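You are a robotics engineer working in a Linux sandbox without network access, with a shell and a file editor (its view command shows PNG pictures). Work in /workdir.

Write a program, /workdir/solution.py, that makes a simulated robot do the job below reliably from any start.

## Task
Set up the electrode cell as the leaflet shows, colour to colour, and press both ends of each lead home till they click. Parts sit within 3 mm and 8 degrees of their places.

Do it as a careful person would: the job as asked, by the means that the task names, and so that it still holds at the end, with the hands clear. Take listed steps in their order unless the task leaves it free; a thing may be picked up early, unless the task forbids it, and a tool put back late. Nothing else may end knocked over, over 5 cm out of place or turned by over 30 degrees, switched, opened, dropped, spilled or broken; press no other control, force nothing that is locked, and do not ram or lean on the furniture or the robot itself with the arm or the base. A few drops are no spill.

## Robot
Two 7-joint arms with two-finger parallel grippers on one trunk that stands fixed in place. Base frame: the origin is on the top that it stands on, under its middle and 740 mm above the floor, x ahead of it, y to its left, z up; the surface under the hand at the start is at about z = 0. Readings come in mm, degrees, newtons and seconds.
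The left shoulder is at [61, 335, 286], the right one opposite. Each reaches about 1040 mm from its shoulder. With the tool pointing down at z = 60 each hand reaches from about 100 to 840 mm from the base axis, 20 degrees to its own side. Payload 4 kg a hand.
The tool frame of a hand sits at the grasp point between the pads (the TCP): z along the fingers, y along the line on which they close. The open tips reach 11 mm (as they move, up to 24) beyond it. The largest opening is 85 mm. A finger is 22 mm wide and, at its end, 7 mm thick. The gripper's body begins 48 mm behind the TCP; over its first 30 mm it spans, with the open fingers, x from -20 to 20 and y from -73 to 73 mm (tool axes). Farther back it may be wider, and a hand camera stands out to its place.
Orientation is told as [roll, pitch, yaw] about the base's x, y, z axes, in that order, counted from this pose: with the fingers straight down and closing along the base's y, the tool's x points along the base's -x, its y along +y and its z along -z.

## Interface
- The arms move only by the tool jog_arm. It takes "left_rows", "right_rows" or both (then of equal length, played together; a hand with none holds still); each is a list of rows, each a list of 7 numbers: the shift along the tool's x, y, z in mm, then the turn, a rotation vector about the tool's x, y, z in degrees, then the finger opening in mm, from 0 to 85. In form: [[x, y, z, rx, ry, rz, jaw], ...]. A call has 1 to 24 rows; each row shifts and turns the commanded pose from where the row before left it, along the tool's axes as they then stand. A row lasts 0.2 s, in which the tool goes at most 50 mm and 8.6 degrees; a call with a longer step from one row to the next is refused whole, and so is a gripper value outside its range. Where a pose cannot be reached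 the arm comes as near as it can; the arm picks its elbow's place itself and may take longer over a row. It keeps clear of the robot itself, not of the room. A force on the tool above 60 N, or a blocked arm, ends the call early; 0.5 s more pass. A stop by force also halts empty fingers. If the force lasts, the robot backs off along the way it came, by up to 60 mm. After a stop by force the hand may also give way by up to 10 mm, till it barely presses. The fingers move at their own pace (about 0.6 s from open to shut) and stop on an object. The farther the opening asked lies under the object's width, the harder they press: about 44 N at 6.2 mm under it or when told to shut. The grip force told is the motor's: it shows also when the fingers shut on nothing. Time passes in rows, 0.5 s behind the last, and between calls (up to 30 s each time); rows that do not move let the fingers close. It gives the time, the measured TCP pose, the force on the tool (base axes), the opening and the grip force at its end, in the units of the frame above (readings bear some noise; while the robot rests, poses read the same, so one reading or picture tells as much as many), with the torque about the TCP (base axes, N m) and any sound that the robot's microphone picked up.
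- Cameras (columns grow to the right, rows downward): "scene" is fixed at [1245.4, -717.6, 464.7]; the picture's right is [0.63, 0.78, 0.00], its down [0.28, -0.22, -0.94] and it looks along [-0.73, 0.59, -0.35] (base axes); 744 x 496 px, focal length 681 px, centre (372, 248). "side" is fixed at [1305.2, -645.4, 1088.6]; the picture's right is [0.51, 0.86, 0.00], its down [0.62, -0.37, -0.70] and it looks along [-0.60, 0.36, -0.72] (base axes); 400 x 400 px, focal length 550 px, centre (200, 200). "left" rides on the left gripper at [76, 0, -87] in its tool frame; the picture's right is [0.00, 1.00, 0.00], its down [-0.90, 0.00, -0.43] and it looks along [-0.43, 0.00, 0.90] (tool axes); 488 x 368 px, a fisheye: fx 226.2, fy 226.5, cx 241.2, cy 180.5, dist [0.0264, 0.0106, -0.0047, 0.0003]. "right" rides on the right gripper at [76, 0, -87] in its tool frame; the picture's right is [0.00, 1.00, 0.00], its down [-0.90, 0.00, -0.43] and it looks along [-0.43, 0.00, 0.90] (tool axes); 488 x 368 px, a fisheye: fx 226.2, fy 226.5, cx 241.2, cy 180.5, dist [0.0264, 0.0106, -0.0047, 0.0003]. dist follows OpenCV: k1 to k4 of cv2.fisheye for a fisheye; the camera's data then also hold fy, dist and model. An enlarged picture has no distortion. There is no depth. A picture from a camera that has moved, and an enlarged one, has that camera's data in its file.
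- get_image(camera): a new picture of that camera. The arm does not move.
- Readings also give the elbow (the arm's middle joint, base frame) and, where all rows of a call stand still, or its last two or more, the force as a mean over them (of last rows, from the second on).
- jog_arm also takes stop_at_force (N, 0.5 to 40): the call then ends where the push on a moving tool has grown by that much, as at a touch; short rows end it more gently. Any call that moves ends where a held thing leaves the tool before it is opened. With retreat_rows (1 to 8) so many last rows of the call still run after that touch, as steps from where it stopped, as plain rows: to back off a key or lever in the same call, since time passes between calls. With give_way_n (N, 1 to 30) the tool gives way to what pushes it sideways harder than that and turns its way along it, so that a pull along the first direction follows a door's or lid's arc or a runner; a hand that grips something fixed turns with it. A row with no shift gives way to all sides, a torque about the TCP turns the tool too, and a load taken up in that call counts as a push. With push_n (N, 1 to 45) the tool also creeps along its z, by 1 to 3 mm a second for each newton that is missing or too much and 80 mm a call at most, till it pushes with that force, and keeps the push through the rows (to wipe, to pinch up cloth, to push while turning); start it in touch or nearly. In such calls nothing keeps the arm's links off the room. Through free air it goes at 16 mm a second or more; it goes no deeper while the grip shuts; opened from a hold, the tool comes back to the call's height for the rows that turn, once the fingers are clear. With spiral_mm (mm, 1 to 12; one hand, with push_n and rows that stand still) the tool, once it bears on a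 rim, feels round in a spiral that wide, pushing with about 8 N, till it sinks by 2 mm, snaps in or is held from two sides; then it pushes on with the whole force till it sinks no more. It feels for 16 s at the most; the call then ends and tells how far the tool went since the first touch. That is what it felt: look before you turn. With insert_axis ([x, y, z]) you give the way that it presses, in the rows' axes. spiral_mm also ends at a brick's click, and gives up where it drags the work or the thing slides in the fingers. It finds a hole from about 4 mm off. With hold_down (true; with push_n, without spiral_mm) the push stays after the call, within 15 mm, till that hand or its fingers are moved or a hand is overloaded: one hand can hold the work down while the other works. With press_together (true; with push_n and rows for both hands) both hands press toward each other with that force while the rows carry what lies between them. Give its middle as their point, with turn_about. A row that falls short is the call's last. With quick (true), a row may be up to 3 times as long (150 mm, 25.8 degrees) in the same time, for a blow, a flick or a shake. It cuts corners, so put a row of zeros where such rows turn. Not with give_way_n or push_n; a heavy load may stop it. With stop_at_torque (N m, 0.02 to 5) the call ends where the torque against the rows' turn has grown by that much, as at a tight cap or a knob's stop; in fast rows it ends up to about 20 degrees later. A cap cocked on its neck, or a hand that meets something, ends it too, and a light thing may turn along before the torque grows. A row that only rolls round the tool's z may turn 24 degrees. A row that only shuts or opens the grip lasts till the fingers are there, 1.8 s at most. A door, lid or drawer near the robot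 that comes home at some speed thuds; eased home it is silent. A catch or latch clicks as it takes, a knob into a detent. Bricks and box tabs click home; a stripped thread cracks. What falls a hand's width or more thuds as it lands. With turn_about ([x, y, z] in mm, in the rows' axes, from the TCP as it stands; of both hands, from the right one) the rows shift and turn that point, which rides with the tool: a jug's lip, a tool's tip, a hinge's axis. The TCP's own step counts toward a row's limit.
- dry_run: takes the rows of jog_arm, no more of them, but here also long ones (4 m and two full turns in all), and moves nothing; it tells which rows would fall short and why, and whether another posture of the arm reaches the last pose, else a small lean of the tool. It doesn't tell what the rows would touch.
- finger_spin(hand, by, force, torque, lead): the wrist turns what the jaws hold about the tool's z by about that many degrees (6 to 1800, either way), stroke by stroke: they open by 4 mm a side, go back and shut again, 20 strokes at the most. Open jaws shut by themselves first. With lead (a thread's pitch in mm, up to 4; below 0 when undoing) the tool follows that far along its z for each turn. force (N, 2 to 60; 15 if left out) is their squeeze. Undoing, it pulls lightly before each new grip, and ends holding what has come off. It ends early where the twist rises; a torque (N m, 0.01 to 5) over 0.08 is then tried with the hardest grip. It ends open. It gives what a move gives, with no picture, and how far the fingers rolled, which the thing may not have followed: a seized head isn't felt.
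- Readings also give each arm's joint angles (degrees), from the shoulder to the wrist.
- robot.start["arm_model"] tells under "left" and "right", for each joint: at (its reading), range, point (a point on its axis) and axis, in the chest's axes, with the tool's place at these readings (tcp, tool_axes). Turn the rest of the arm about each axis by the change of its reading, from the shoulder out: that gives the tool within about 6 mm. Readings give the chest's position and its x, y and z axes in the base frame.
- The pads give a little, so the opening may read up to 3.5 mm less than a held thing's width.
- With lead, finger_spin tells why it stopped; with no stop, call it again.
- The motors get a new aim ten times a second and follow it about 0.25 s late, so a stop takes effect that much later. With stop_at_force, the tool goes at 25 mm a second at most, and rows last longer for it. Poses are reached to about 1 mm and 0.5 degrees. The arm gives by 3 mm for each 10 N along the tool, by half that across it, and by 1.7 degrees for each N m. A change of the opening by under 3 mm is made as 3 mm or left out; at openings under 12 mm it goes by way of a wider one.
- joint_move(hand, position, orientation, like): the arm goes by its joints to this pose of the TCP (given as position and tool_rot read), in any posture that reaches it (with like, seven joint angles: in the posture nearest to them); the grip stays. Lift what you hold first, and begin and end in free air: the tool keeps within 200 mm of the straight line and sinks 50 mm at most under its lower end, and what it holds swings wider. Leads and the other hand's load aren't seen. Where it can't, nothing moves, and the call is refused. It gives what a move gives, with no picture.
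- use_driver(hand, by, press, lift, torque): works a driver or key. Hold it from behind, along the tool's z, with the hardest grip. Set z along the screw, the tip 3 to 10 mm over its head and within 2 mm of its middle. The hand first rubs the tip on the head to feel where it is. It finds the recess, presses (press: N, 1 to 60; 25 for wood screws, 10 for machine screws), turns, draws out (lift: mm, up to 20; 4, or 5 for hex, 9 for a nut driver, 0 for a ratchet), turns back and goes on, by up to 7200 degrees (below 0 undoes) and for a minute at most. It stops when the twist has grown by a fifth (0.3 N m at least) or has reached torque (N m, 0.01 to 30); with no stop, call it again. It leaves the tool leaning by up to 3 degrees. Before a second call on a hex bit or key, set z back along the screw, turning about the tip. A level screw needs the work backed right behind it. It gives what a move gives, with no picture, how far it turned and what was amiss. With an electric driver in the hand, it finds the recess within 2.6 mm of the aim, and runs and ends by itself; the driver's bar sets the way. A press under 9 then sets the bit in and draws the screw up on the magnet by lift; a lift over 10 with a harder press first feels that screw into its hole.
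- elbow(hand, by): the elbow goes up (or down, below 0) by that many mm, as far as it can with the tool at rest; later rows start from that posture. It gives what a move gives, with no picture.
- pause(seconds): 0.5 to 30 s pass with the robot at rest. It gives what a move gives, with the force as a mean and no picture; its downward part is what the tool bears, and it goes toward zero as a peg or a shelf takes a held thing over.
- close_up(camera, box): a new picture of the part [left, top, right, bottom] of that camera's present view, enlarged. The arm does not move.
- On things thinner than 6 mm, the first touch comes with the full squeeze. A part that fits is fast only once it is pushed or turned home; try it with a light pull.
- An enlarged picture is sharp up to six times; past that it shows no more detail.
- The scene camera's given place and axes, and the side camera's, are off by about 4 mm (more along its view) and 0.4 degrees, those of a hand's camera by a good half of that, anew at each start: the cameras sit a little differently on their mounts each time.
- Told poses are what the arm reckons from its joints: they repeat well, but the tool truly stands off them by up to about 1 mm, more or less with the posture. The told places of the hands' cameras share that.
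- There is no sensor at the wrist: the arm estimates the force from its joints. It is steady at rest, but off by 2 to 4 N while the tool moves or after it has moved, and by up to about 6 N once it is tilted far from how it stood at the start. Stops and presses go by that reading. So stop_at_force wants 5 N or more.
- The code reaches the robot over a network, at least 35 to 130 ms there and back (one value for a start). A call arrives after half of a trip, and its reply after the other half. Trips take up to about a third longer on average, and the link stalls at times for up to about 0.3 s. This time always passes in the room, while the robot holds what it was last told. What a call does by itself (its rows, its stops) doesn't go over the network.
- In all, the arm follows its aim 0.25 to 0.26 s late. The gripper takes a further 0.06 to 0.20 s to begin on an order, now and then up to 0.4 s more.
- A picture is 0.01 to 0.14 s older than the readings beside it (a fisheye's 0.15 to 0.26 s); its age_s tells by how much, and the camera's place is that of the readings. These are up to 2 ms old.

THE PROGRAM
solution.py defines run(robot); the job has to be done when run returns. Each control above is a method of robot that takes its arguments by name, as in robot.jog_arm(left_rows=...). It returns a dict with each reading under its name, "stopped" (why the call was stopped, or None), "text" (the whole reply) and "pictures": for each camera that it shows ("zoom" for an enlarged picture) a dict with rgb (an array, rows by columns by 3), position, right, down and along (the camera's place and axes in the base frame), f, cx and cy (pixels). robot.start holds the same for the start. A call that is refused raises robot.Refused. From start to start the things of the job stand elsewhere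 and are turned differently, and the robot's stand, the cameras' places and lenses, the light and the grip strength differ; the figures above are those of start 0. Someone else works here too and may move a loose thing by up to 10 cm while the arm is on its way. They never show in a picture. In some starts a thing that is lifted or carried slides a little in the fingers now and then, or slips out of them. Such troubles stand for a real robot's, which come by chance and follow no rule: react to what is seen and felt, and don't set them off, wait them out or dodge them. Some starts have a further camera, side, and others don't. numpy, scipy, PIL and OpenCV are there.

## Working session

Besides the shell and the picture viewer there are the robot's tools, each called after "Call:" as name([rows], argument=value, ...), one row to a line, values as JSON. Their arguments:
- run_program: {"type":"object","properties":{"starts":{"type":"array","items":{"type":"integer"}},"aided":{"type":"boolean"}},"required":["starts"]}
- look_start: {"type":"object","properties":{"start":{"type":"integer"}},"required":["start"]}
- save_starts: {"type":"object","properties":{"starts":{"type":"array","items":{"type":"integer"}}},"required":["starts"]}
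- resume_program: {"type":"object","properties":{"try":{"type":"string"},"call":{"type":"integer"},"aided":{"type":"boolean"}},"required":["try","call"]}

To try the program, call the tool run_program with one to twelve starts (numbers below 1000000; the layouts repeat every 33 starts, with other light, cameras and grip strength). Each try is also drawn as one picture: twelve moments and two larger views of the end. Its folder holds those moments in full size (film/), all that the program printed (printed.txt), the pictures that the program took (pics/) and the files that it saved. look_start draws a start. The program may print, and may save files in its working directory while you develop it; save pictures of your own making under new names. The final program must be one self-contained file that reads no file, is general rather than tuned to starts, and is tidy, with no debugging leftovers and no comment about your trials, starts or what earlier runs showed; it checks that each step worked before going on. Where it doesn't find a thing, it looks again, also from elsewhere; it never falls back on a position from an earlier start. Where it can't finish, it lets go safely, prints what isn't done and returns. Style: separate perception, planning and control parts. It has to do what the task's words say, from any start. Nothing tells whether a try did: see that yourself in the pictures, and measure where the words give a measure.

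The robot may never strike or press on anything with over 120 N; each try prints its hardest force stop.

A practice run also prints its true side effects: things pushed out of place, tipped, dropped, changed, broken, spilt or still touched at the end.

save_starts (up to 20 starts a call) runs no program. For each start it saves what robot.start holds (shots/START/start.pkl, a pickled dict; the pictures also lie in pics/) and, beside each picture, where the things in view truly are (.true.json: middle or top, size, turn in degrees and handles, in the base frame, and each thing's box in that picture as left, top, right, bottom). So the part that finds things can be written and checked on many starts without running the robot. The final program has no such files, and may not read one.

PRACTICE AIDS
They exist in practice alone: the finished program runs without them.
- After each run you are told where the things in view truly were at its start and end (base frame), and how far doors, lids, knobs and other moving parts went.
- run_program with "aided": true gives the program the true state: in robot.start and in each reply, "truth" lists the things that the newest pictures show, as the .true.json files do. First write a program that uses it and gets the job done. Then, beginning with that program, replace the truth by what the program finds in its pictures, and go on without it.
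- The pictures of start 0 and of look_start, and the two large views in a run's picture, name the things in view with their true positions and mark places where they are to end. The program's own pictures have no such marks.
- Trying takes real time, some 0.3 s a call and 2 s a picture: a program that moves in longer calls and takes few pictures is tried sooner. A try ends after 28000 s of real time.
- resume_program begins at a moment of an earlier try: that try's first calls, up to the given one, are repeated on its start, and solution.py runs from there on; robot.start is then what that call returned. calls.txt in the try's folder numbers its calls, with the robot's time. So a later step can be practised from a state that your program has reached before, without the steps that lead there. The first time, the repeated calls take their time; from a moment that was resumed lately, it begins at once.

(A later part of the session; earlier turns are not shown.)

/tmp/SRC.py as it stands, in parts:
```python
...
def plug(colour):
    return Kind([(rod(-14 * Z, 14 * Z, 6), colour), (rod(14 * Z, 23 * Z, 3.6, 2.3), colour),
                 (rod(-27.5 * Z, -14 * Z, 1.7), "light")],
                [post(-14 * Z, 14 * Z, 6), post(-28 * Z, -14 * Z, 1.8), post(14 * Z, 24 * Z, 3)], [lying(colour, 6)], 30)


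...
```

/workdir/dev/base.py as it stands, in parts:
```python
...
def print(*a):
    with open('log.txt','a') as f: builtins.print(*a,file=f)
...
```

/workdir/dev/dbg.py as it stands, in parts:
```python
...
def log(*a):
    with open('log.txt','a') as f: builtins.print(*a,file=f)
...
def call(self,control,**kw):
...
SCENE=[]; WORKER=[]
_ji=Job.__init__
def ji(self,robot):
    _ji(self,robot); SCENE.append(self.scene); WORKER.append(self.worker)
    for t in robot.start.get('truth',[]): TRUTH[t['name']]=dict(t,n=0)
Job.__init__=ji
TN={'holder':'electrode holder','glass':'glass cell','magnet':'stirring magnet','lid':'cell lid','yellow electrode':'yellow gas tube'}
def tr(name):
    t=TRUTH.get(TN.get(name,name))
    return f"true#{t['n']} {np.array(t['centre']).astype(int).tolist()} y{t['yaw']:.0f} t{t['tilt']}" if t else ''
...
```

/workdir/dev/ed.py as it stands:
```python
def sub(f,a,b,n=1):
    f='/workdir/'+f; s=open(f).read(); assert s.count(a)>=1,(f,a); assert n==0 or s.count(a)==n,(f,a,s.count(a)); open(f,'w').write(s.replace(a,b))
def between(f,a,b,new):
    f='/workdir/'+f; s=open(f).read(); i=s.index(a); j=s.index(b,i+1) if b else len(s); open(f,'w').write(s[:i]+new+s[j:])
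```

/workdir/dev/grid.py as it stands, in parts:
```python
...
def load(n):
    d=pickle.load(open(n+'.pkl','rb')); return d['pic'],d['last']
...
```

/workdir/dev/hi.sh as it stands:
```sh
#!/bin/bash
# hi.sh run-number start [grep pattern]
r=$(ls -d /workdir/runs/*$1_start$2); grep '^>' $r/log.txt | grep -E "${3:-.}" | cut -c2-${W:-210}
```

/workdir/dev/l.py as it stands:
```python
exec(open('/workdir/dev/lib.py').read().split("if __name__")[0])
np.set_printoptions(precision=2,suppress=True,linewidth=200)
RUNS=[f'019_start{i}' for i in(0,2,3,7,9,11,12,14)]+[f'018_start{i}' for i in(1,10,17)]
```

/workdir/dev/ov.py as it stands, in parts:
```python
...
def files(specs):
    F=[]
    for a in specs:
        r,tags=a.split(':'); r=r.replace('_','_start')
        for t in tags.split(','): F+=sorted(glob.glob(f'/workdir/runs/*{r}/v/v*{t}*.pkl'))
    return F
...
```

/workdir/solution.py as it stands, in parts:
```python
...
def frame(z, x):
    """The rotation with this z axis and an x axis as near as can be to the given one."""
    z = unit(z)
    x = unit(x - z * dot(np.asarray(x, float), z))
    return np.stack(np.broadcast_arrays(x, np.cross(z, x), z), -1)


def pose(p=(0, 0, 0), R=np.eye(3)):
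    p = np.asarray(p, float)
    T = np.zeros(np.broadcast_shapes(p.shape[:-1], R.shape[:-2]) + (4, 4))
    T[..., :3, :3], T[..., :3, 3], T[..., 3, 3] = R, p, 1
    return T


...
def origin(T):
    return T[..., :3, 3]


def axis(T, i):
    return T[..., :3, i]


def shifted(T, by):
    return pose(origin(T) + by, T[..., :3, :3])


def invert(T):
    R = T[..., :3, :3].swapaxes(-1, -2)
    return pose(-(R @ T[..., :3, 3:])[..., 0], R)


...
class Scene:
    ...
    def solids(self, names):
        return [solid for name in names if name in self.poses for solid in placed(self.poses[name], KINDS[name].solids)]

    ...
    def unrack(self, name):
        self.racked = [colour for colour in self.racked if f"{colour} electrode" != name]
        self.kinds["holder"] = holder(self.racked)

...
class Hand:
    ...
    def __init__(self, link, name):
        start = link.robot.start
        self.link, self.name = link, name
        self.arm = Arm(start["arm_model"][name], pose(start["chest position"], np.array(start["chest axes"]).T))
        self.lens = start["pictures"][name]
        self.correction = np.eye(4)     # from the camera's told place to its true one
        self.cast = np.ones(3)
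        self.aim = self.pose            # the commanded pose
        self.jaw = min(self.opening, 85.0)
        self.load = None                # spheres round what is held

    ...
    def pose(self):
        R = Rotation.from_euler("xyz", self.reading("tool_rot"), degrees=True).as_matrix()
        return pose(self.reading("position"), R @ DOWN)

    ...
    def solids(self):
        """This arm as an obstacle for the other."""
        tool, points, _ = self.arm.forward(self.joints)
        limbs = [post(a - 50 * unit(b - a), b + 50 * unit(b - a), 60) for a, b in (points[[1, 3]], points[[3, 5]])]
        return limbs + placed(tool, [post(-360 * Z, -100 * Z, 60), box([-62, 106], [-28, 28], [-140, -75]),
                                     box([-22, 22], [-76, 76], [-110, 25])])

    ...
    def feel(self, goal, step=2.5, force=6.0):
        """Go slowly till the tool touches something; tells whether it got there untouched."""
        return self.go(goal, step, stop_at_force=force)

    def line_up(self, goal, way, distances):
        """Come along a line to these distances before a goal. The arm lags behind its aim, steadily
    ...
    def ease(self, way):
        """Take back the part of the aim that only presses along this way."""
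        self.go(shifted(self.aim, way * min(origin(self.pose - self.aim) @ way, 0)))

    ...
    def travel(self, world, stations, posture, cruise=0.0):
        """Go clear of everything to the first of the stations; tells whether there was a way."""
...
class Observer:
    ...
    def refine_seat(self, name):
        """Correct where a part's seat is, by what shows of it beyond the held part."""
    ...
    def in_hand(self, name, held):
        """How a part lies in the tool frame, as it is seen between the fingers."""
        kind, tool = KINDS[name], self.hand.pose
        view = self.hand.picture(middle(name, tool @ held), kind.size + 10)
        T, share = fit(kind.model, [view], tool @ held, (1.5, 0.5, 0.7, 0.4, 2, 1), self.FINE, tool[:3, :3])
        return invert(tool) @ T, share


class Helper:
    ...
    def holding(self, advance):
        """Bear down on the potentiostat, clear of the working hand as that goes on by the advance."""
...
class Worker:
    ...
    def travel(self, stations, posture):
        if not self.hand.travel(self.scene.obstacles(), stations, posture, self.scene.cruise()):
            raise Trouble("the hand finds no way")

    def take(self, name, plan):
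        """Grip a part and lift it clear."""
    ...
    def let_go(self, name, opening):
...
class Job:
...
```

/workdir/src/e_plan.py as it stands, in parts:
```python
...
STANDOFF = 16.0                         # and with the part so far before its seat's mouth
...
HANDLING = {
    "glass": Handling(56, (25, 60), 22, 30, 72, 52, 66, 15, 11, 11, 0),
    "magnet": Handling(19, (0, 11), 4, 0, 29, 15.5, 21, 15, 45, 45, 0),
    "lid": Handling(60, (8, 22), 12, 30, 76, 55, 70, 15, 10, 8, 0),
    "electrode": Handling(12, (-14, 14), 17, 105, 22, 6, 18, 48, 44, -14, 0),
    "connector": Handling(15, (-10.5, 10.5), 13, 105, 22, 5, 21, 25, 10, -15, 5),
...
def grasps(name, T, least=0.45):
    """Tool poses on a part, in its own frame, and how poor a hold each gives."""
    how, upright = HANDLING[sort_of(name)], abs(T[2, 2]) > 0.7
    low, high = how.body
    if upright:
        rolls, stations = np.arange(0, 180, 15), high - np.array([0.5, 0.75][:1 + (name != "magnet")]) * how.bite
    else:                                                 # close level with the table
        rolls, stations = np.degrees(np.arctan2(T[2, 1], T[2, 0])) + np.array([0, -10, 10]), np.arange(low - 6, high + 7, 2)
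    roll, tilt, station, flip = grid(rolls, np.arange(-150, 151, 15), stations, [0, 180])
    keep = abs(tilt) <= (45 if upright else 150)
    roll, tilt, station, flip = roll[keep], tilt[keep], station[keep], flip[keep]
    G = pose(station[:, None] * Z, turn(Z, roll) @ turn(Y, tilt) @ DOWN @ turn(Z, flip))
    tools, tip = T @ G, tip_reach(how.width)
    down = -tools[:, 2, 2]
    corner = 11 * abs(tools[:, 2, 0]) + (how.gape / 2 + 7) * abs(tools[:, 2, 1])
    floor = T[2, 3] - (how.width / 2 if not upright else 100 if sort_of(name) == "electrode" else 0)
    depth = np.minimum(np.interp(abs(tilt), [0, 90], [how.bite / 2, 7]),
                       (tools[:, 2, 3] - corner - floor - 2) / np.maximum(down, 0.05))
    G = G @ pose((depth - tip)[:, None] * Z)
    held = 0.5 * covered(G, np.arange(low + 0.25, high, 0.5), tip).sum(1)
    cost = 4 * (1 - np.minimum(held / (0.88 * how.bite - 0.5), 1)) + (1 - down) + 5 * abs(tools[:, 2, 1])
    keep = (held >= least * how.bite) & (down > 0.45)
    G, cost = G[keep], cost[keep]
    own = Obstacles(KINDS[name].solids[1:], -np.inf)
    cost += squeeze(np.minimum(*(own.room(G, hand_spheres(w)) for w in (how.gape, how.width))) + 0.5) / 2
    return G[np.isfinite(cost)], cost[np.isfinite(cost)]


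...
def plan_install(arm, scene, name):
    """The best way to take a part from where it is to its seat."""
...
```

View /tmp/v.png

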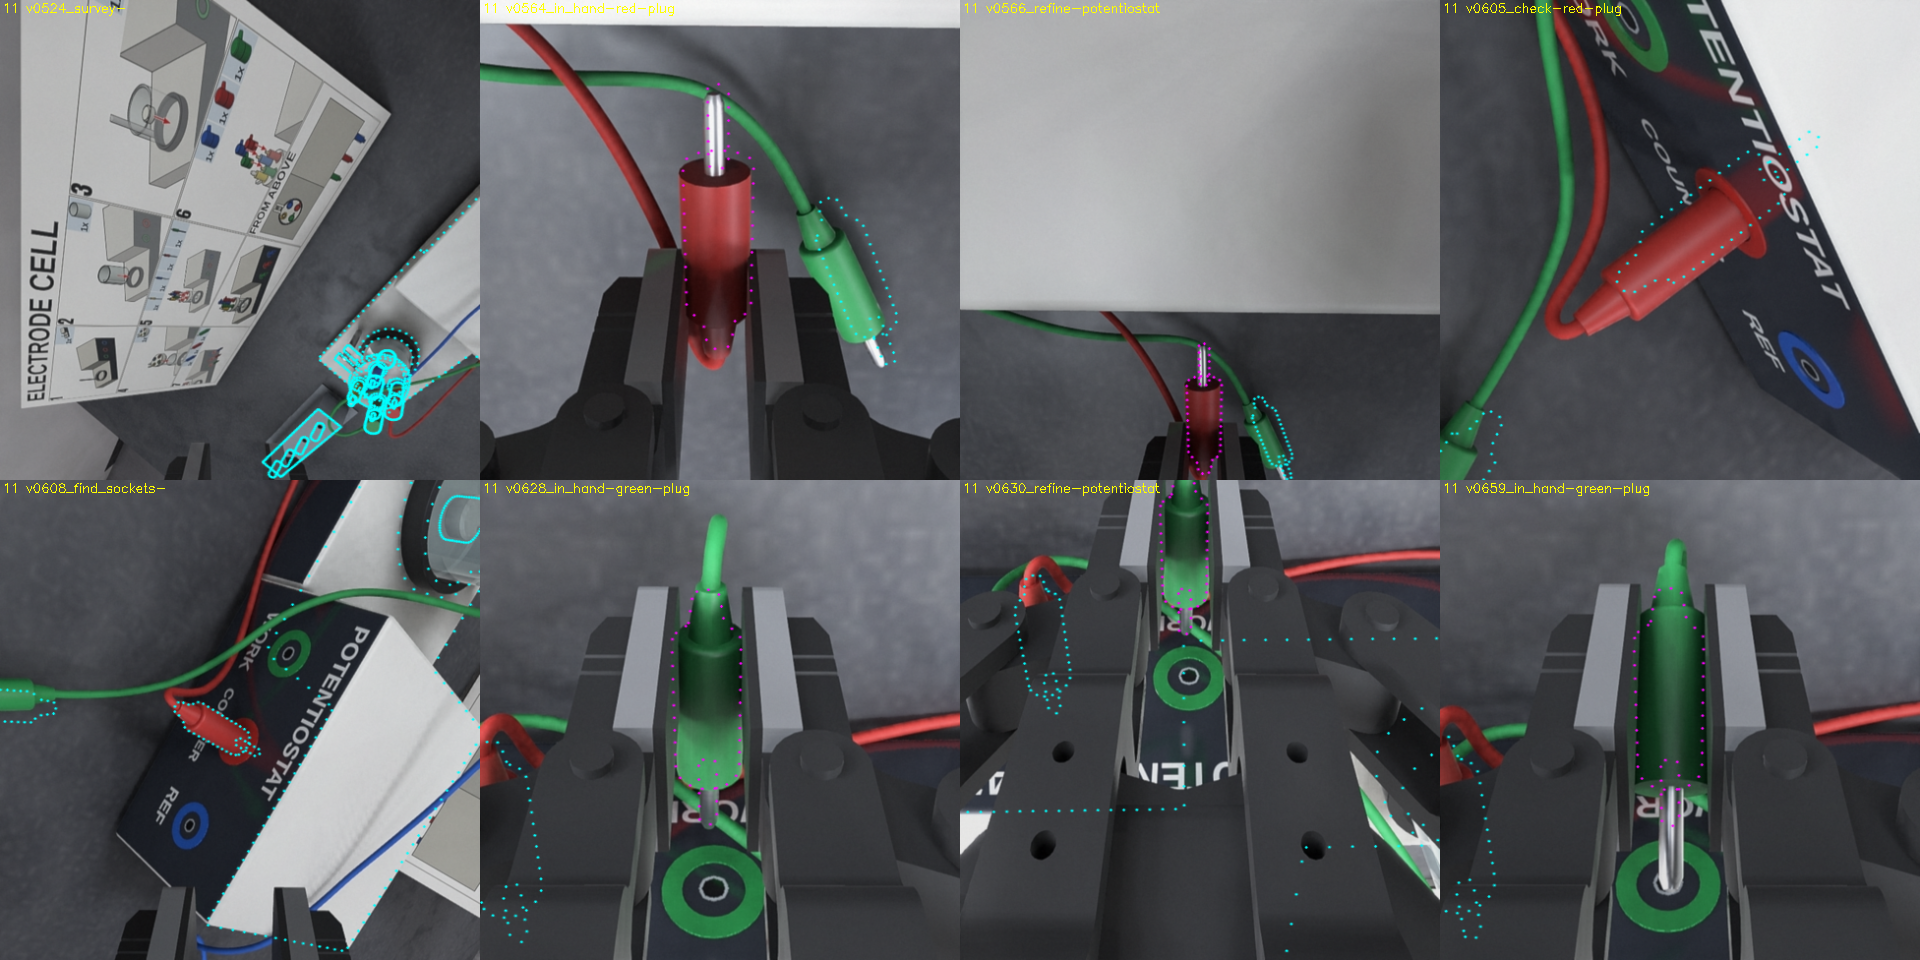

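```bash
cd /workdir; cat dev/e10.py | head -30; cat dev/lib.py; cat dev/t13.py; grep -n "" runs/025_start11/calls.txt | sed -n '540,548p' | cut -c1-200; python dev/t13.py plug 'runs/02[45]*' 2>&1 | tail -12;  python dev/t13.py connector 'runs/02[45]*' 2>&1 | tail -22
```

```text
def run(robot):
    b=B(robot); h='right'; 
    b.last=robot.pause(seconds=.5)
    b.fixed={'scene':robot.get_image(camera='scene')['pictures']['scene']}
    up=np.array([0,0,1.]); d=unit([-.839,.545,0]); c=np.array([756,-300,6.])
    Rg=frame(-up,d); pg=c-d*5+up*(24.4-5)
    b.grip(h,24); b.go(h,[500,-250,220],rpy2R([0,0,-60])); b.go(h,pg+[0,0,120],Rg); b.go(h,pg+[0,0,50],Rg)
    b.go(h,pg,Rg,stop_at_force=6); b.grip(h,0)
    b.go(h,pg+[0,0,60],Rg)
    e=np.array([0,1.,0]); Rp=frame(-up,e); S=np.array([558,-178,47]); pp=S-e*(25.5+5)+up*19.4   # tip at face
    b.go(h,pp-e*90+[0,0,20],Rp)
    def say(): print(b.last['text'].split('\n')[-1][:400])
    for dx,dz in ((1.5,0),(0,2),(-3,1.5)):
        o=np.array([dx,0,dz])
        b.go(h,pp-e*6+o,Rp); b.go(h,pp+e*8+o,Rp,stop_at_force=6); show(b,['green plug'])
        try:
            b.jog(h,[[0,0,0,0,0,0,0]]*2,push_n=8 if dx>=0 else 26,spiral_mm=5,insert_axis=[1,0,0]); b.say(h); print([l for l in b.last['text'].split('\n') if not l.startswith(('left','right_','chest'))])
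        except Exception as ex: print('refused',ex)
        show(b,['green plug','potentiostat'])
        if dx>=0:
            b.go(h,b.pose(h)[0]-e*25,Rp,stop_at_force=30); show(b,['green plug'])
    b.zoom_fixed('scene',S,40,'in2')
    b.go(h,b.pose(h)[0]+e*30,Rp,stop_at_force=30); show(b,['green plug','potentiostat'])
    b.go(h,b.pose(h)[0]-e*5,Rp,stop_at_force=6); show(b,['green plug','potentiostat'])
    b.grip(h,20); b.go(h,b.pose(h)[0]+[0,0,60],Rp); show(b,['green plug','potentiostat']); b.zoom_fixed('scene',S,60,'in3')
import pickle,glob,sys,time,os
def src(*names):
    return ''.join(open(f).read() for f in sorted(glob.glob('/workdir/src/*.py')) if not names or os.path.basename(f)[0] in names)
open('/tmp/SRC.py','w').write(src()); exec(compile(src(),'/tmp/SRC.py','exec'))
from PIL import Image
CAST={}; CORR={}
def raw(f):
    d=pickle.load(open(f,'rb')); p=d['pic']; p['rgb']=np.ascontiguousarray(cv2.imdecode(p['png'],1)[...,::-1]); return d
def loadv(f,correction=None):
    d=raw(f); p=d['pic']; run=f.split('/')[-3]
    if 'cast' not in d:
        if run not in CAST: CAST[run]=colour_cast(raw(sorted(glob.glob(os.path.dirname(f)+'/*_tile.pkl'))[1])['pic']['rgb'])
        d['cast']=CAST[run]
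    v=View(p,d['tool']@(CORR.get(run,d['correction']) if correction is None else correction)@invert(d['tool']),d['cast']); v.rgb=p['rgb']; v.tool=d['tool']; v.opening=d['opening']
    v.truth=d['truth']; v.hand=d['hand']; v.name=os.path.basename(f)[:-4]; v.file=f; v.clock=d['clock']
    return v
def views(run,tag='',correction=None): return [loadv(f,correction) for f in sorted(glob.glob(f'/workdir/runs/{run}/v/v*_{tag}*.pkl'))]
def tile(ims,cols,scale=1,out='/tmp/v.png',names=None):
    ims=[(np.clip(i,0,1)*255).astype(np.uint8) if i.dtype!=np.uint8 else i for i in ims]
    ims=[np.dstack([i]*3) if i.ndim==2 else i for i in ims]
    ims=[cv2.resize(i,None,fx=scale,fy=scale,interpolation=cv2.INTER_AREA if scale<1 else cv2.INTER_CUBIC) if scale!=1 else i.copy() for i in ims]
    H=max(i.shape[0] for i in ims);W=max(i.shape[1] for i in ims); rows=(len(ims)+cols-1)//cols
    s=np.zeros((H*rows,W*cols,3),np.uint8)
    for k,i in enumerate(ims):
        if names: cv2.putText(i,str(names[k]),(2,12),0,.42,(255,255,0))
        s[k//cols*H:k//cols*H+i.shape[0],k%cols*W:k%cols*W+i.shape[1]]=i
    Image.fromarray(s).save(out)
def dots(im,v,P,col=(0,255,255),r=1):
    for u in v.project(np.asarray(P,float).reshape(-1,3)):
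        if np.all(np.abs(u)<5000): cv2.circle(im,tuple((u*16).astype(int).tolist()),r*12,col,-1,cv2.LINE_AA,4)
    return im
def show(v,model,T,im=None,col=(0,255,255),count=160):
    im=v.rgb.copy() if im is None else im
    return dots(im,v,carry(T,outline(model,carry(invert(T),v.eye),count)[0]),col)
if __name__=='__main__':
    V=[v for t in sys.argv[4:] or [''] for v in views(sys.argv[1],t)]
    tile([v.rgb for v in V],int(sys.argv[2]),float(sys.argv[3]),names=[v.name for v in V])
exec(open('/workdir/dev/l.py').read())
# believed vs true pose of held parts at the standoff
TN={'glass':'glass cell','magnet':'stirring magnet','lid':'cell lid','yellow electrode':'yellow gas tube'}
for f in sorted(f for a in sys.argv[2:] for f in glob.glob(f'/workdir/runs/{a}/v/v*in_hand-*{sys.argv[1]}*.pkl')):
    d=raw(f); v=loadv(f); n=v.name.split('-',1)[1].replace('-',' '); t=d['truth'].get(TN.get(n,n)); tool=d['tool']
    T,s=fit(KINDS[n].model,[v],tool@d['held'],(1.5,0.5,0.7,0.4,2,1),Observer.FINE,tool[:3,:3])
    off={'plug':[0,0,-2.2],'connector':[4.5,0,0],'electrode':[0,0,-17]}.get(sort_of(n),[0,0,0])
    print(f.split('/')[3][-6:],v.name,f'{s:.2f}',carry(T,off)-t['centre'],'fit moved',origin(T-tool@d['held']),'axis',np.round(axis(T,2),2),'true yaw',t['yaw'],'tilt',t['tilt'])
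540:540 728.7 s jog_arm
541:541 729.7 s pause
542:542 729.7 s close_up
543:543 734.9 s jog_arm
544:544 735.9 s pause
545:545 735.9 s close_up
546:546 739.6 s jog_arm
547:547 740.7 s pause
548:548 740.7 s close_up
```

```bash
cd /workdir; cat dev/base.py | head -40; python dev/t13.py plug '02[345]*' 2>&1 | tail -12;  python dev/t13.py connector '02[345]*' 2>&1 | tail -22; python - <<'E'
import pickle
d=pickle.load(open('/workdir/runs/025_start11/v/v0628_in_hand-green-plug.pkl','rb')); print(d['truth']['green plug'], list(d['truth']))
E
```

```text
import numpy as np, pickle, time
from PIL import Image
from scipy.spatial.transform import Rotation as Rot
import builtins
def print(*a):
    with open('log.txt','a') as f: builtins.print(*a,file=f)
R0=np.diag([-1.,1,-1])
def rpy2R(r): return Rot.from_euler('xyz',r,degrees=True).as_matrix()@R0
def R2rpy(R): return Rot.from_matrix(R@R0).as_euler('xyz',degrees=True)
def rv(v): return Rot.from_rotvec(np.radians(v)).as_matrix()
def unit(v): v=np.array(v,float); return v/np.linalg.norm(v)
def frame(z,x):
    z=unit(z); x=np.array(x,float); x=unit(x-z*(x@z)); return np.column_stack([x,np.cross(z,x),z])
class B:
    def __init__(s,robot):
        s.r=robot; s.last=robot.start; s.jaw={h:robot.start[h+'_opening'] for h in('left','right')}; s.n=0
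        s.jaw={h:min(85,v) for h,v in s.jaw.items()}
    def pose(s,h): return np.array(s.last[h+'_position']),rpy2R(s.last[h+'_tool_rot'])
    def rows(s,p0,Ra,p,R,jaw,step=45,turn=8):
        d=Rot.from_matrix(Ra.T@R).as_rotvec(degrees=True); 
        n=int(max(1,np.ceil(np.linalg.norm(p-p0)/step),np.ceil(np.linalg.norm(d)/turn)))
        out=[];Rc=Ra
        for i in range(n):
            out.append([*(Rc.T@(p-p0)/n),*(d/n),jaw]); Rc=Rc@rv(d/n)
        return [[float(v) for v in r] for r in out]
    def jog(s,h,rows,**kw):
        s.last=s.r.jog_arm(**{h+'_rows':rows},**kw); return s.last
    def go(s,h,p,R=None,jaw=None,step=45,turn=8,**kw):
        p0,Ra=s.pose(h)
        if R is None:R=Ra
        if jaw is not None:s.jaw[h]=jaw
        rows=s.rows(p0,Ra,np.array(p,float),R,s.jaw[h],step,turn)
        for i in range(0,len(rows),24):
            r=s.jog(h,rows[i:i+24],**kw)
            if r['stopped']: break
        s.say(h); return r
    def grip(s,h,jaw):
        s.jaw[h]=jaw; s.jog(h,[[0,0,0,0,0,0,jaw]]); s.say(h)
    def say(s,h):
        l=s.last; print(l['clock'],l[h+'_position'],'F',l[h+'_force'],'o',l[h+'_opening'],'STOP' if l['stopped'] else '',[x[:90] for x in l['text'].split('\n') if not x.startswith(('left_','right_','chest','clock','right joints','left joints','stopped'))])
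start0 v0418_in_hand-blue-plug 0.44 [ 0.46 -1.03 -0.41] fit moved [0.01 0.47 0.16] axis [-0.01 -1.   -0.  ] true yaw 15.0 tilt 92
tart11 v0409_in_hand-blue-plug 0.64 [0.99 0.45 0.33] fit moved [ 0.52 -0.09 -0.19] axis [ 0.  1. -0.] true yaw -9.0 tilt 93
tart12 v0463_in_hand-green-plug 0.41 [-0.59 -1.36 -0.76] fit moved [-0.06 -0.22 -0.09] axis [ 0.01 -1.   -0.  ] true yaw 175.0 tilt 92
tart11 v0461_in_hand-blue-plug 0.59 [ 1.13  0.51 -0.13] fit moved [ 0.22 -0.76  0.07] axis [0.01 1.   0.01] true yaw -2.0 tilt 91
tart11 v0524_in_hand-green-plug 0.62 [1.1  0.7  0.72] fit moved [0.39 0.8  0.05] axis [ 0.01  1.   -0.  ] true yaw -16.0 tilt 92
tart11 v0564_in_hand-red-plug 0.57 [ 1.26  0.46 -1.07] fit moved [0.29 1.28 0.19] axis [-0.01  1.   -0.  ] true yaw 179.0 tilt 90
tart11 v0628_in_hand-green-plug 0.49 [ 1.35 -2.17 -1.2 ] fit moved [ 0.19 -0.18  0.09] axis [ 0.  1. -0.] true yaw -172.0 tilt 94
tart11 v0659_in_hand-green-plug 0.29 [  1.25 -10.23 -11.86] fit moved [ 0.04  0.42 -0.01] axis [0.01 1.   0.  ] true yaw -119.0 tilt 148
tart11 v0697_in_hand-green-plug 0.38 [  1.54 -12.1  -12.51] fit moved [0.36 0.47 0.  ] axis [-0.  1. -0.] true yaw -118.0 tilt 157
start0 v0306_in_hand-green-connector 0.40 [-0.07  0.15 -0.85] fit moved [ 0.19 -0.1   0.76] axis [0. 0. 1.] true yaw 153.0 tilt 1
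start0 v0353_in_hand-red-connector 0.53 [ 0.5  -2.02  0.45] fit moved [-0.33  0.01  1.44] axis [ 0. -0.  1.] true yaw -149.0 tilt 2
tart11 v0280_in_hand-blue-connector 0.53 [0.52 1.44 0.35] fit moved [0.23 0.25 0.91] axis [-0.01 -0.    1.  ] true yaw 120.0 tilt 4
tart11 v0322_in_hand-green-connector 0.66 [ 2.16  0.3  -0.88] fit moved [ 0.37 -0.13 -0.51] axis [0.01 0.03 1.  ] true yaw -8.0 tilt 1
tart11 v0365_in_hand-red-connector 0.56 [ 2.94 -0.02 -0.03] fit moved [ 0.14 -0.03  0.23] axis [0.   0.01 1.  ] true yaw 59.0 tilt 1
tart12 v0305_in_hand-blue-connector 0.55 [-1.85 -0.43 -0.44] fit moved [-0.68  0.09 -0.02] axis [-0.01 -0.    1.  ] true yaw 176.0 tilt 2
tart12 v0351_in_hand-green-connector 0.77 [ 0.   -2.03 -1.28] fit moved [ 0.    0.04 -1.53] axis [-0. -0.  1.] true yaw 167.0 tilt 1
tart12 v0401_in_hand-red-connector 0.69 [ 0.59 -2.19 -1.96] fit moved [-0.02 -0.52 -1.67] axis [ 0.01 -0.02  1.  ] true yaw -153.0 tilt 1
tart11 v0313_in_hand-blue-connector 0.40 [ 0.5   0.73 -0.38] fit moved [0.04 0.05 0.72] axis [-0.01 -0.01  1.  ] true yaw 135.0 tilt 9
tart11 v0403_in_hand-red-connector 0.70 [ 1.43  1.36 -0.88] fit moved [ 0.36  0.1  -0.5 ] axis [-0.01  0.02  1.  ] true yaw 27.0 tilt 0
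tart11 v0371_in_hand-blue-connector 0.45 [0.21 0.17 0.78] fit moved [ 0.35 -0.23  1.03] axis [-0.   -0.01  1.  ] true yaw 130.0 tilt 6
tart11 v0427_in_hand-green-connector 0.59 [ 0.98 -2.73 -2.48] fit moved [ 0.1   0.38 -0.21] axis [-0.  0.  1.] true yaw -7.0 tilt 2
tart11 v0486_in_hand-red-connector 0.64 [ 0.96  1.25 -0.9 ] fit moved [ 0.23  0.71 -0.7 ] axis [-0.01  0.04  1.  ] true yaw 40.0 tilt 4
tart12 v0304_in_hand-blue-connector 0.49 [-1.55 -0.43  0.26] fit moved [-0.35 -0.17 -0.81] axis [ 0.01 -0.    1.  ] true yaw -178.0 tilt 1
tart12 v0356_in_hand-green-connector 0.79 [-0.95 -2.15 -2.22] fit moved [ 0.19 -0.04 -1.33] axis [0. 0. 1.] true yaw 163.0 tilt 1
tart12 v0366_in_hand-green-connector 0.72 [-0.95 -2.17 -2.15] fit moved [ 0.05  0.02 -0.71] axis [0.01 0.01 1.  ] true yaw 163.0 tilt 0
tart12 v0431_in_hand-green-connector 0.49 [-0.65  0.34  0.6 ] fit moved [-0.28  0.04  1.05] axis [0.01 0.01 1.  ] true yaw 179.0 tilt 1
tart12 v0441_in_hand-green-connector 0.55 [-1.11  0.69  1.73] fit moved [-0.14  0.13  0.84] axis [0.01 0.01 1.  ] true yaw 179.0 tilt 1
{'name': 'green plug', 'centre': [541.0, 223.0, 48.0], 'size': [12.0, 12.0, 51.0], 'yaw': -172.0, 'tilt': 94, 'foot_top_z': [39.0, 57.0], 'n': 628} ['glass cell', 'stirring magnet', 'cell lid', 'green electrode', 'red electrode', 'blue electrode', 'yellow gas tube', 'green connector', 'green plug', 'red connector', 'red plug', 'blue connector', 'blue plug', 'leaflet', 'potentiostat', 'red lead', 'green lead', 'blue lead', 'electrode holder']
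```

```bash
cd /workdir; cat > dev/res.py <<'E'
# res.py RUN_START DUMPNUMBER script.py : solution.py that goes on from the state of that dump; script defines go(job)
import sys,glob,pickle,base64,numpy as np,subprocess
r,n,script=sys.argv[1:4]; run=glob.glob('/workdir/runs/*'+r.replace('_','_start'))[0]; st=int(r.split('_')[1])
d=pickle.load(open(glob.glob(f'{run}/v/v{int(n):04d}_*.pkl')[0],'rb')); d.pop('pic')
try: s=pickle.load(open(f'{run}/v/start.pk','rb'))
except FileNotFoundError:
    s=pickle.load(open(f'/workdir/shots/{st}/start.pkl','rb'))
s={k:s[k] for k in('arm_model','chest position','chest axes','pictures')}
for p in s['pictures'].values(): p['rgb']=p['rgb'].shape if hasattr(p['rgb'],'shape') else p['rgb']
blob=base64.b64encode(pickle.dumps((d,s,int(n)),4)).decode()
body=''.join(open(f).read() for f in sorted(glob.glob('/workdir/src/*.py'))+['/workdir/dev/dbg.py',script])
open('/workdir/solution.py','w').write(body+f'''
import base64
class Fake:
    def __init__(s,robot,start): s.robot,s.start=robot,start
    def __getattr__(s,k): return getattr(s.robot,k)
def _run(robot):
    d,s,n=pickle.loads(base64.b64decode("{blob}"))
    for p in s['pictures'].values(): p['rgb']=np.zeros(p['rgb'],np.uint8)
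    job=Job(Fake(robot,{{**robot.start,**robot.pause(seconds=0.5),**s}})); COUNT[0]=n+1
    job.hand.correction,job.hand.cast=d['correction'],d['cast']; S=job.scene
    S.poses.update(d['poses']); S.seated=set(d['seated'])
    for name in S.seated: S.unrack(name)
    for k,v in d.get('scene',{{}}).items(): setattr(S,k,v)
    S.other_arm=job.helper.hand.solids()
    go(job)
''')
E
python - <<'E'
exec(open('/workdir/dev/ed.py').read())
sub('dev/dbg.py',"    _ji(self,robot); SCENE","""    os.makedirs('v',exist_ok=True); s={k:robot.start[k] for k in('arm_model','chest position','chest axes')}
    s['pictures']={k:{**p,'rgb':p['rgb'].shape} for k,p in robot.start['pictures'].items()}; pickle.dump(s,open('v/start.pk','wb'))
    _ji(self,robot); SCENE""")
sub('dev/dbg.py',"TN={'holder'","""def scene_pic(link,target,radius,tag,cam='scene'):
    p=link.robot.start['pictures'][cam]; v=(target-p['position'])@frame(p['along'],p['right']); c=np.array([p['cx'],p['cy']])+p['f']*v[:2]/v[2]; h=p['f']*radius/v[2]
    r=link.call('close_up',camera=cam,box=[int(x) for x in (*(c-h),*(c+h))])['pictures']['zoom']
    pic={k:x for k,x in r.items() if k!='rgb'}; pic['png']=cv2.imencode('.png',r['rgb'][...,::-1])[1]; W=WORKER[0]
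    pickle.dump(dict(pic=pic,hand=cam,tool=W.hand.pose,opening=W.hand.opening,correction=np.eye(4),cast=np.ones(3),truth=dict(TRUTH),clock=CLOCK[0],poses=dict(SCENE[0].poses),seated=set(SCENE[0].seated),held=W.held),open(f'v/v{COUNT[0]:04d}_{tag}.pkl','wb'))
TN={'holder'""")
sub('src/e_plan.py',"cost = 4 * (1 - np.minimum(held / (0.88 * how.bite - 0.5), 1))","cost = (12 if how.catch and least > 0.3 else 4) * (1 - np.minimum(held / (0.88 * how.bite - 0.5), 1))")
E
cat > dev/x1.py <<'E'

def go(job):
    name='red plug'; w,h,S,o=job.worker,job.hand,job.scene,job.observer; how=HANDLING['plug']
    S.poses[name]=pose([428.5,202.8,5.5],S.poses[name][:3,:3])
    global grasps
    g0=grasps
    def grasps(*a):
        G,c=g0(*a); return G,c+6*(G[:,2,0]<0)+10*(1-1)
    plan=plan_install(h.arm,S,name); w.take(name,plan)
    way=-axis(plan.goal,2); tool=plan.goal@invert(w.held); stroke=way*(how.entry+STANDOFF)
    w.travel([shifted(tool,-stroke),tool],plan.place_posture)
    w.held,_=o.in_hand(name,w.held); o.refine_seat(name); scene_pic(h.link,origin(plan.goal)-10*way,50,'scene-red-plug')
    side=np.cross(Z,way)
    with job.helper.holding(stroke):
        home=h.line_up(tool,way,(23,17)); scene_pic(h.link,origin(plan.goal)-10*way,50,'scene-red-plug'); o.in_hand(name,w.held)
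        for a,b in [(0,0),(1,0),(-1,0),(0,1),(0,-1),(2,0),(-2,0),(0,2),(0,-2),(3,0),(-3,0),(0,3),(0,-3),(0,0)]:
            t=shifted(tool,a*side+b*Z); h.go(shifted(t,-27*way)); home=h.line_up(t,way,(23,17)); idle=h.force
            h.feel(shifted(home,-3*way),1.5,5); e=origin(h.pose-tool)
            log('> PROBE',a,b,'at',np.array([e@side,e[2]]),'short',round(-e@way,1),'F',np.array([(h.force-idle)@k for k in(way,side,Z)]),tr(name))
            if abs(a)+abs(b)>=2: scene_pic(h.link,origin(plan.goal),50,'probe-red-plug')
            h.go(shifted(h.aim,-14*way),4)
        home=h.line_up(tool,way,(17,15)); idle=h.force; h.feel(shifted(home,4*way),1.5,6)
        for _ in range(8):
            h.go(shifted(h.aim,3*way)); e=origin(h.pose-tool)
            log('> PUSH short',round(-e@way,1),'aim',round(-origin(h.aim-tool)@way,1),'F',np.array([(h.force-idle)@k for k in(way,side,Z)]),h.link.clicks,tr(name))
            if h.link.clicks: break
        scene_pic(h.link,origin(plan.goal),50,'done-red-plug'); h.ease(way); w.let_go(name,how.leave)
E
python dev/res.py 025_11 551 dev/x1.py
```

```text
(no output)
```

Call:
resume_program(try="025_start11", call=551, aided=true)

```text
start 11: the program ran to its end; ended at 892 s after 123 calls; force stops 0; side effects: none; picture: runs/026_start11/film.png
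truly, at the start (base frame, mm): glass cell middle [693.0, 259.0, 30.0], turned 50.0 degrees; stirring magnet middle [373.0, 182.0, 6.0], turned -122.0 degrees; cell lid middle [789.0, 291.0, 11.0], turned -13.0 degrees; green electrode middle [821.0, 127.0, 51.0], turned -178.0 degrees; red electrode middle [901.0, 130.0, 51.0], turned -178.0 degrees; blue electrode middle [781.0, 126.0, 51.0], turned -178.0 degrees; yellow gas tube middle [861.0, 129.0, 52.0], turned -178.0 degrees; green connector middle [349.0, 326.0, 7.0], turned -10.0 degrees; green plug middle [333.0, 359.0, 6.0], turned 74.0 degrees; red connector middle [618.0, 227.0, 7.0], turned -170.0 degrees; red plug middle [270.0, 199.0, 6.0], turned -95.0 degrees; blue connector middle [357.0, 50.0, 7.0], turned -144.0 degrees; blue plug middle [257.0, -2.0, 6.0], turned -104.0 degrees; leaflet middle [688.0, -142.0, 133.0], turned -179.0 degrees; potentiostat middle [570.0, 118.0, 56.0], turned 180.0 degrees; red lead middle [420.0, 218.0, 2.0]
truly, at the end (base frame, mm): glass cell middle [646.0, 118.0, 65.0], turned 68.0 degrees; stirring magnet middle [646.0, 118.0, 45.0], turned 108.0 degrees; cell lid middle [646.0, 107.0, 98.0], turned 179.0 degrees; green electrode middle [660.0, 132.0, 106.0], turned 147.0 degrees; red electrode middle [633.0, 132.0, 106.0], turned 130.0 degrees; blue electrode middle [632.0, 106.0, 106.0], turned -132.0 degrees; yellow gas tube middle [660.0, 105.0, 107.0], turned -169.0 degrees; green connector middle [661.0, 133.0, 148.0], turned -20.0 degrees; green plug middle [468.0, 263.0, 6.0], turned 28.0 degrees; red connector middle [636.0, 135.0, 148.0], turned 38.0 degrees; red plug middle [500.0, 190.0, 48.0], turned 174.0 degrees; blue connector middle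 [628.0, 107.0, 148.0], turned 165.0 degrees; blue plug middle [327.0, 31.0, 6.0], turned -51.0 degrees; blue lead middle [464.0, 111.0, 78.0]; green lead middle [591.0, 152.0, 97.0]; potentiostat middle [570.0, 118.0, 56.0], turned 180.0 degrees
```

```bash
cd /workdir; W=200 dev/hi.sh 026 11 | grep -v line_up; RAW=1 python dev/ov.py 4 0.9 026_11:in_hand,refine-pot,scene,probe,done
```

```text
#552 plan_install red plug = Plan(5.9 tilt 90 G[-20.5   0.3  11. ] to [501.  192.9  47.9]z[0.01, 1.0, 0.0]y177.5) 
      share 0.53
 #557 refine red plug = True [429.  202.4   5.5]z[-0.69, 0.72, 0.02]y171.0 d[ 0.5 -0.4  0. ] true#557 [429, 201, 6] y-135 t90 
#563 take red plug  
      share 0.41
#566 in_hand red plug = [-11.5   0.2  21.5]z[1.0, -0.0, -0.0]y-80.0 0.41 
      share 0.19
#568 refine potentiostat = False [570.4 118.   -0.1]z[0.0, -0.0, 1.0]y179.5  true#563 [570, 118, 56] y180 t0 
#574 hold_down   
      share 0.36
#579 in_hand red plug = [-10.6   0.4  21.6]z[1.0, -0.0, -0.0]y-90.1 0.36 
 PROBE 0 0 at [ 0.  -0.7] short 7.1 F [-0.7  0.6 -1.6] true#583 [500, 199, 48] y177 t90
 PROBE 1 0 at [ 0.3 -0.9] short 7.8 F [-1.1  0.3 -1.7] true#588 [500, 200, 48] y179 t90
 PROBE -1 0 at [-0.7 -0.3] short 9.5 F [-1.  -0.8 -0.3] true#593 [500, 202, 49] y176 t89
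 PROBE 0 1 at [-0.3  0.4] short 9.5 F [ 2.7 -0.7 -0.1] true#598 [500, 202, 49] y172 t89
 PROBE 0 -1 at [ 0.2 -0.6] short 9.2 F [-0.7  0.2  0.7] true#603 [500, 201, 48] y176 t89
 PROBE 2 0 at [2.1 0.2] short 11.1 F [ 0.2 -1.1  0. ] true#608 [502, 203, 49] y174 t89
 PROBE -2 0 at [-2.6  0.6] short 11.6 F [-1.2 -0.1 -0.1] true#614 [498, 204, 50] y175 t89
 PROBE 0 2 at [-0.4  1.9] short 11.4 F [-1.   0.1  0.4] true#620 [500, 204, 51] y173 t89
 PROBE 0 -2 at [-0.3 -1.2] short 10.0 F [ 0.9  0.5 -1.8] true#626 [500, 202, 48] y176 t89
 PROBE 3 0 at [3.1 0.1] short 11.9 F [-1.3 -0.   1.7] true#632 [503, 204, 49] y179 t90
 PROBE -3 0 at [-3.1 -0.3] short 11.8 F [-1.8  1.2 -1. ] true#638 [497, 204, 49] y177 t90
 PROBE 0 3 at [-0.7  3.1] short 11.6 F [-0.9  0.7  1.4] true#644 [500, 204, 52] y178 t90
 PROBE 0 -3 at [-0.  -3.5] short 11.7 F [-1.6 -0.4  0.2] true#650 [500, 204, 46] y178 t90
 PROBE 0 0 at [-0.1 -0.9] short 10.1 F [-0.8  1.  -2.5] true#656 [500, 202, 49] y177 t90
 PUSH short 10.3 aim 7.4 F [-3.3  0.9 -1.5] 0 true#661 [500, 202, 49] y173 t89
 PUSH short 7.5 aim 4.4 F [-4.6  1.7 -0.7] 0 true#662 [500, 200, 49] y172 t89
 PUSH short 4.0 aim 1.4 F [-4.5  2.1 -0.7] 0 true#663 [500, 196, 49] y172 t89
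 PUSH short 3.5 aim -1.6 F [-7.7  1.6  0.6] 0 true#664 [500, 195, 49] y171 t89
 PUSH short 2.5 aim -4.6 F [-10.5   0.9   0.2] 0 true#665 [500, 195, 49] y170 t89
 PUSH short 1.7 aim -7.6 F [-13.1   0.7   1. ] 0 true#666 [500, 194, 49] y169 t88
 PUSH short -2.9 aim -10.6 F [-12.2   1.4   0.8] 1 true#667 [500, 190, 49] y167 t88
#672 let_go red plug  [501.1 189.9  47.2]z[0.01, 1.0, 0.0]y77.9  true#672 [500, 190, 48] y174 t89 
#674 park   
 end cpu 3 clock 892.2
```

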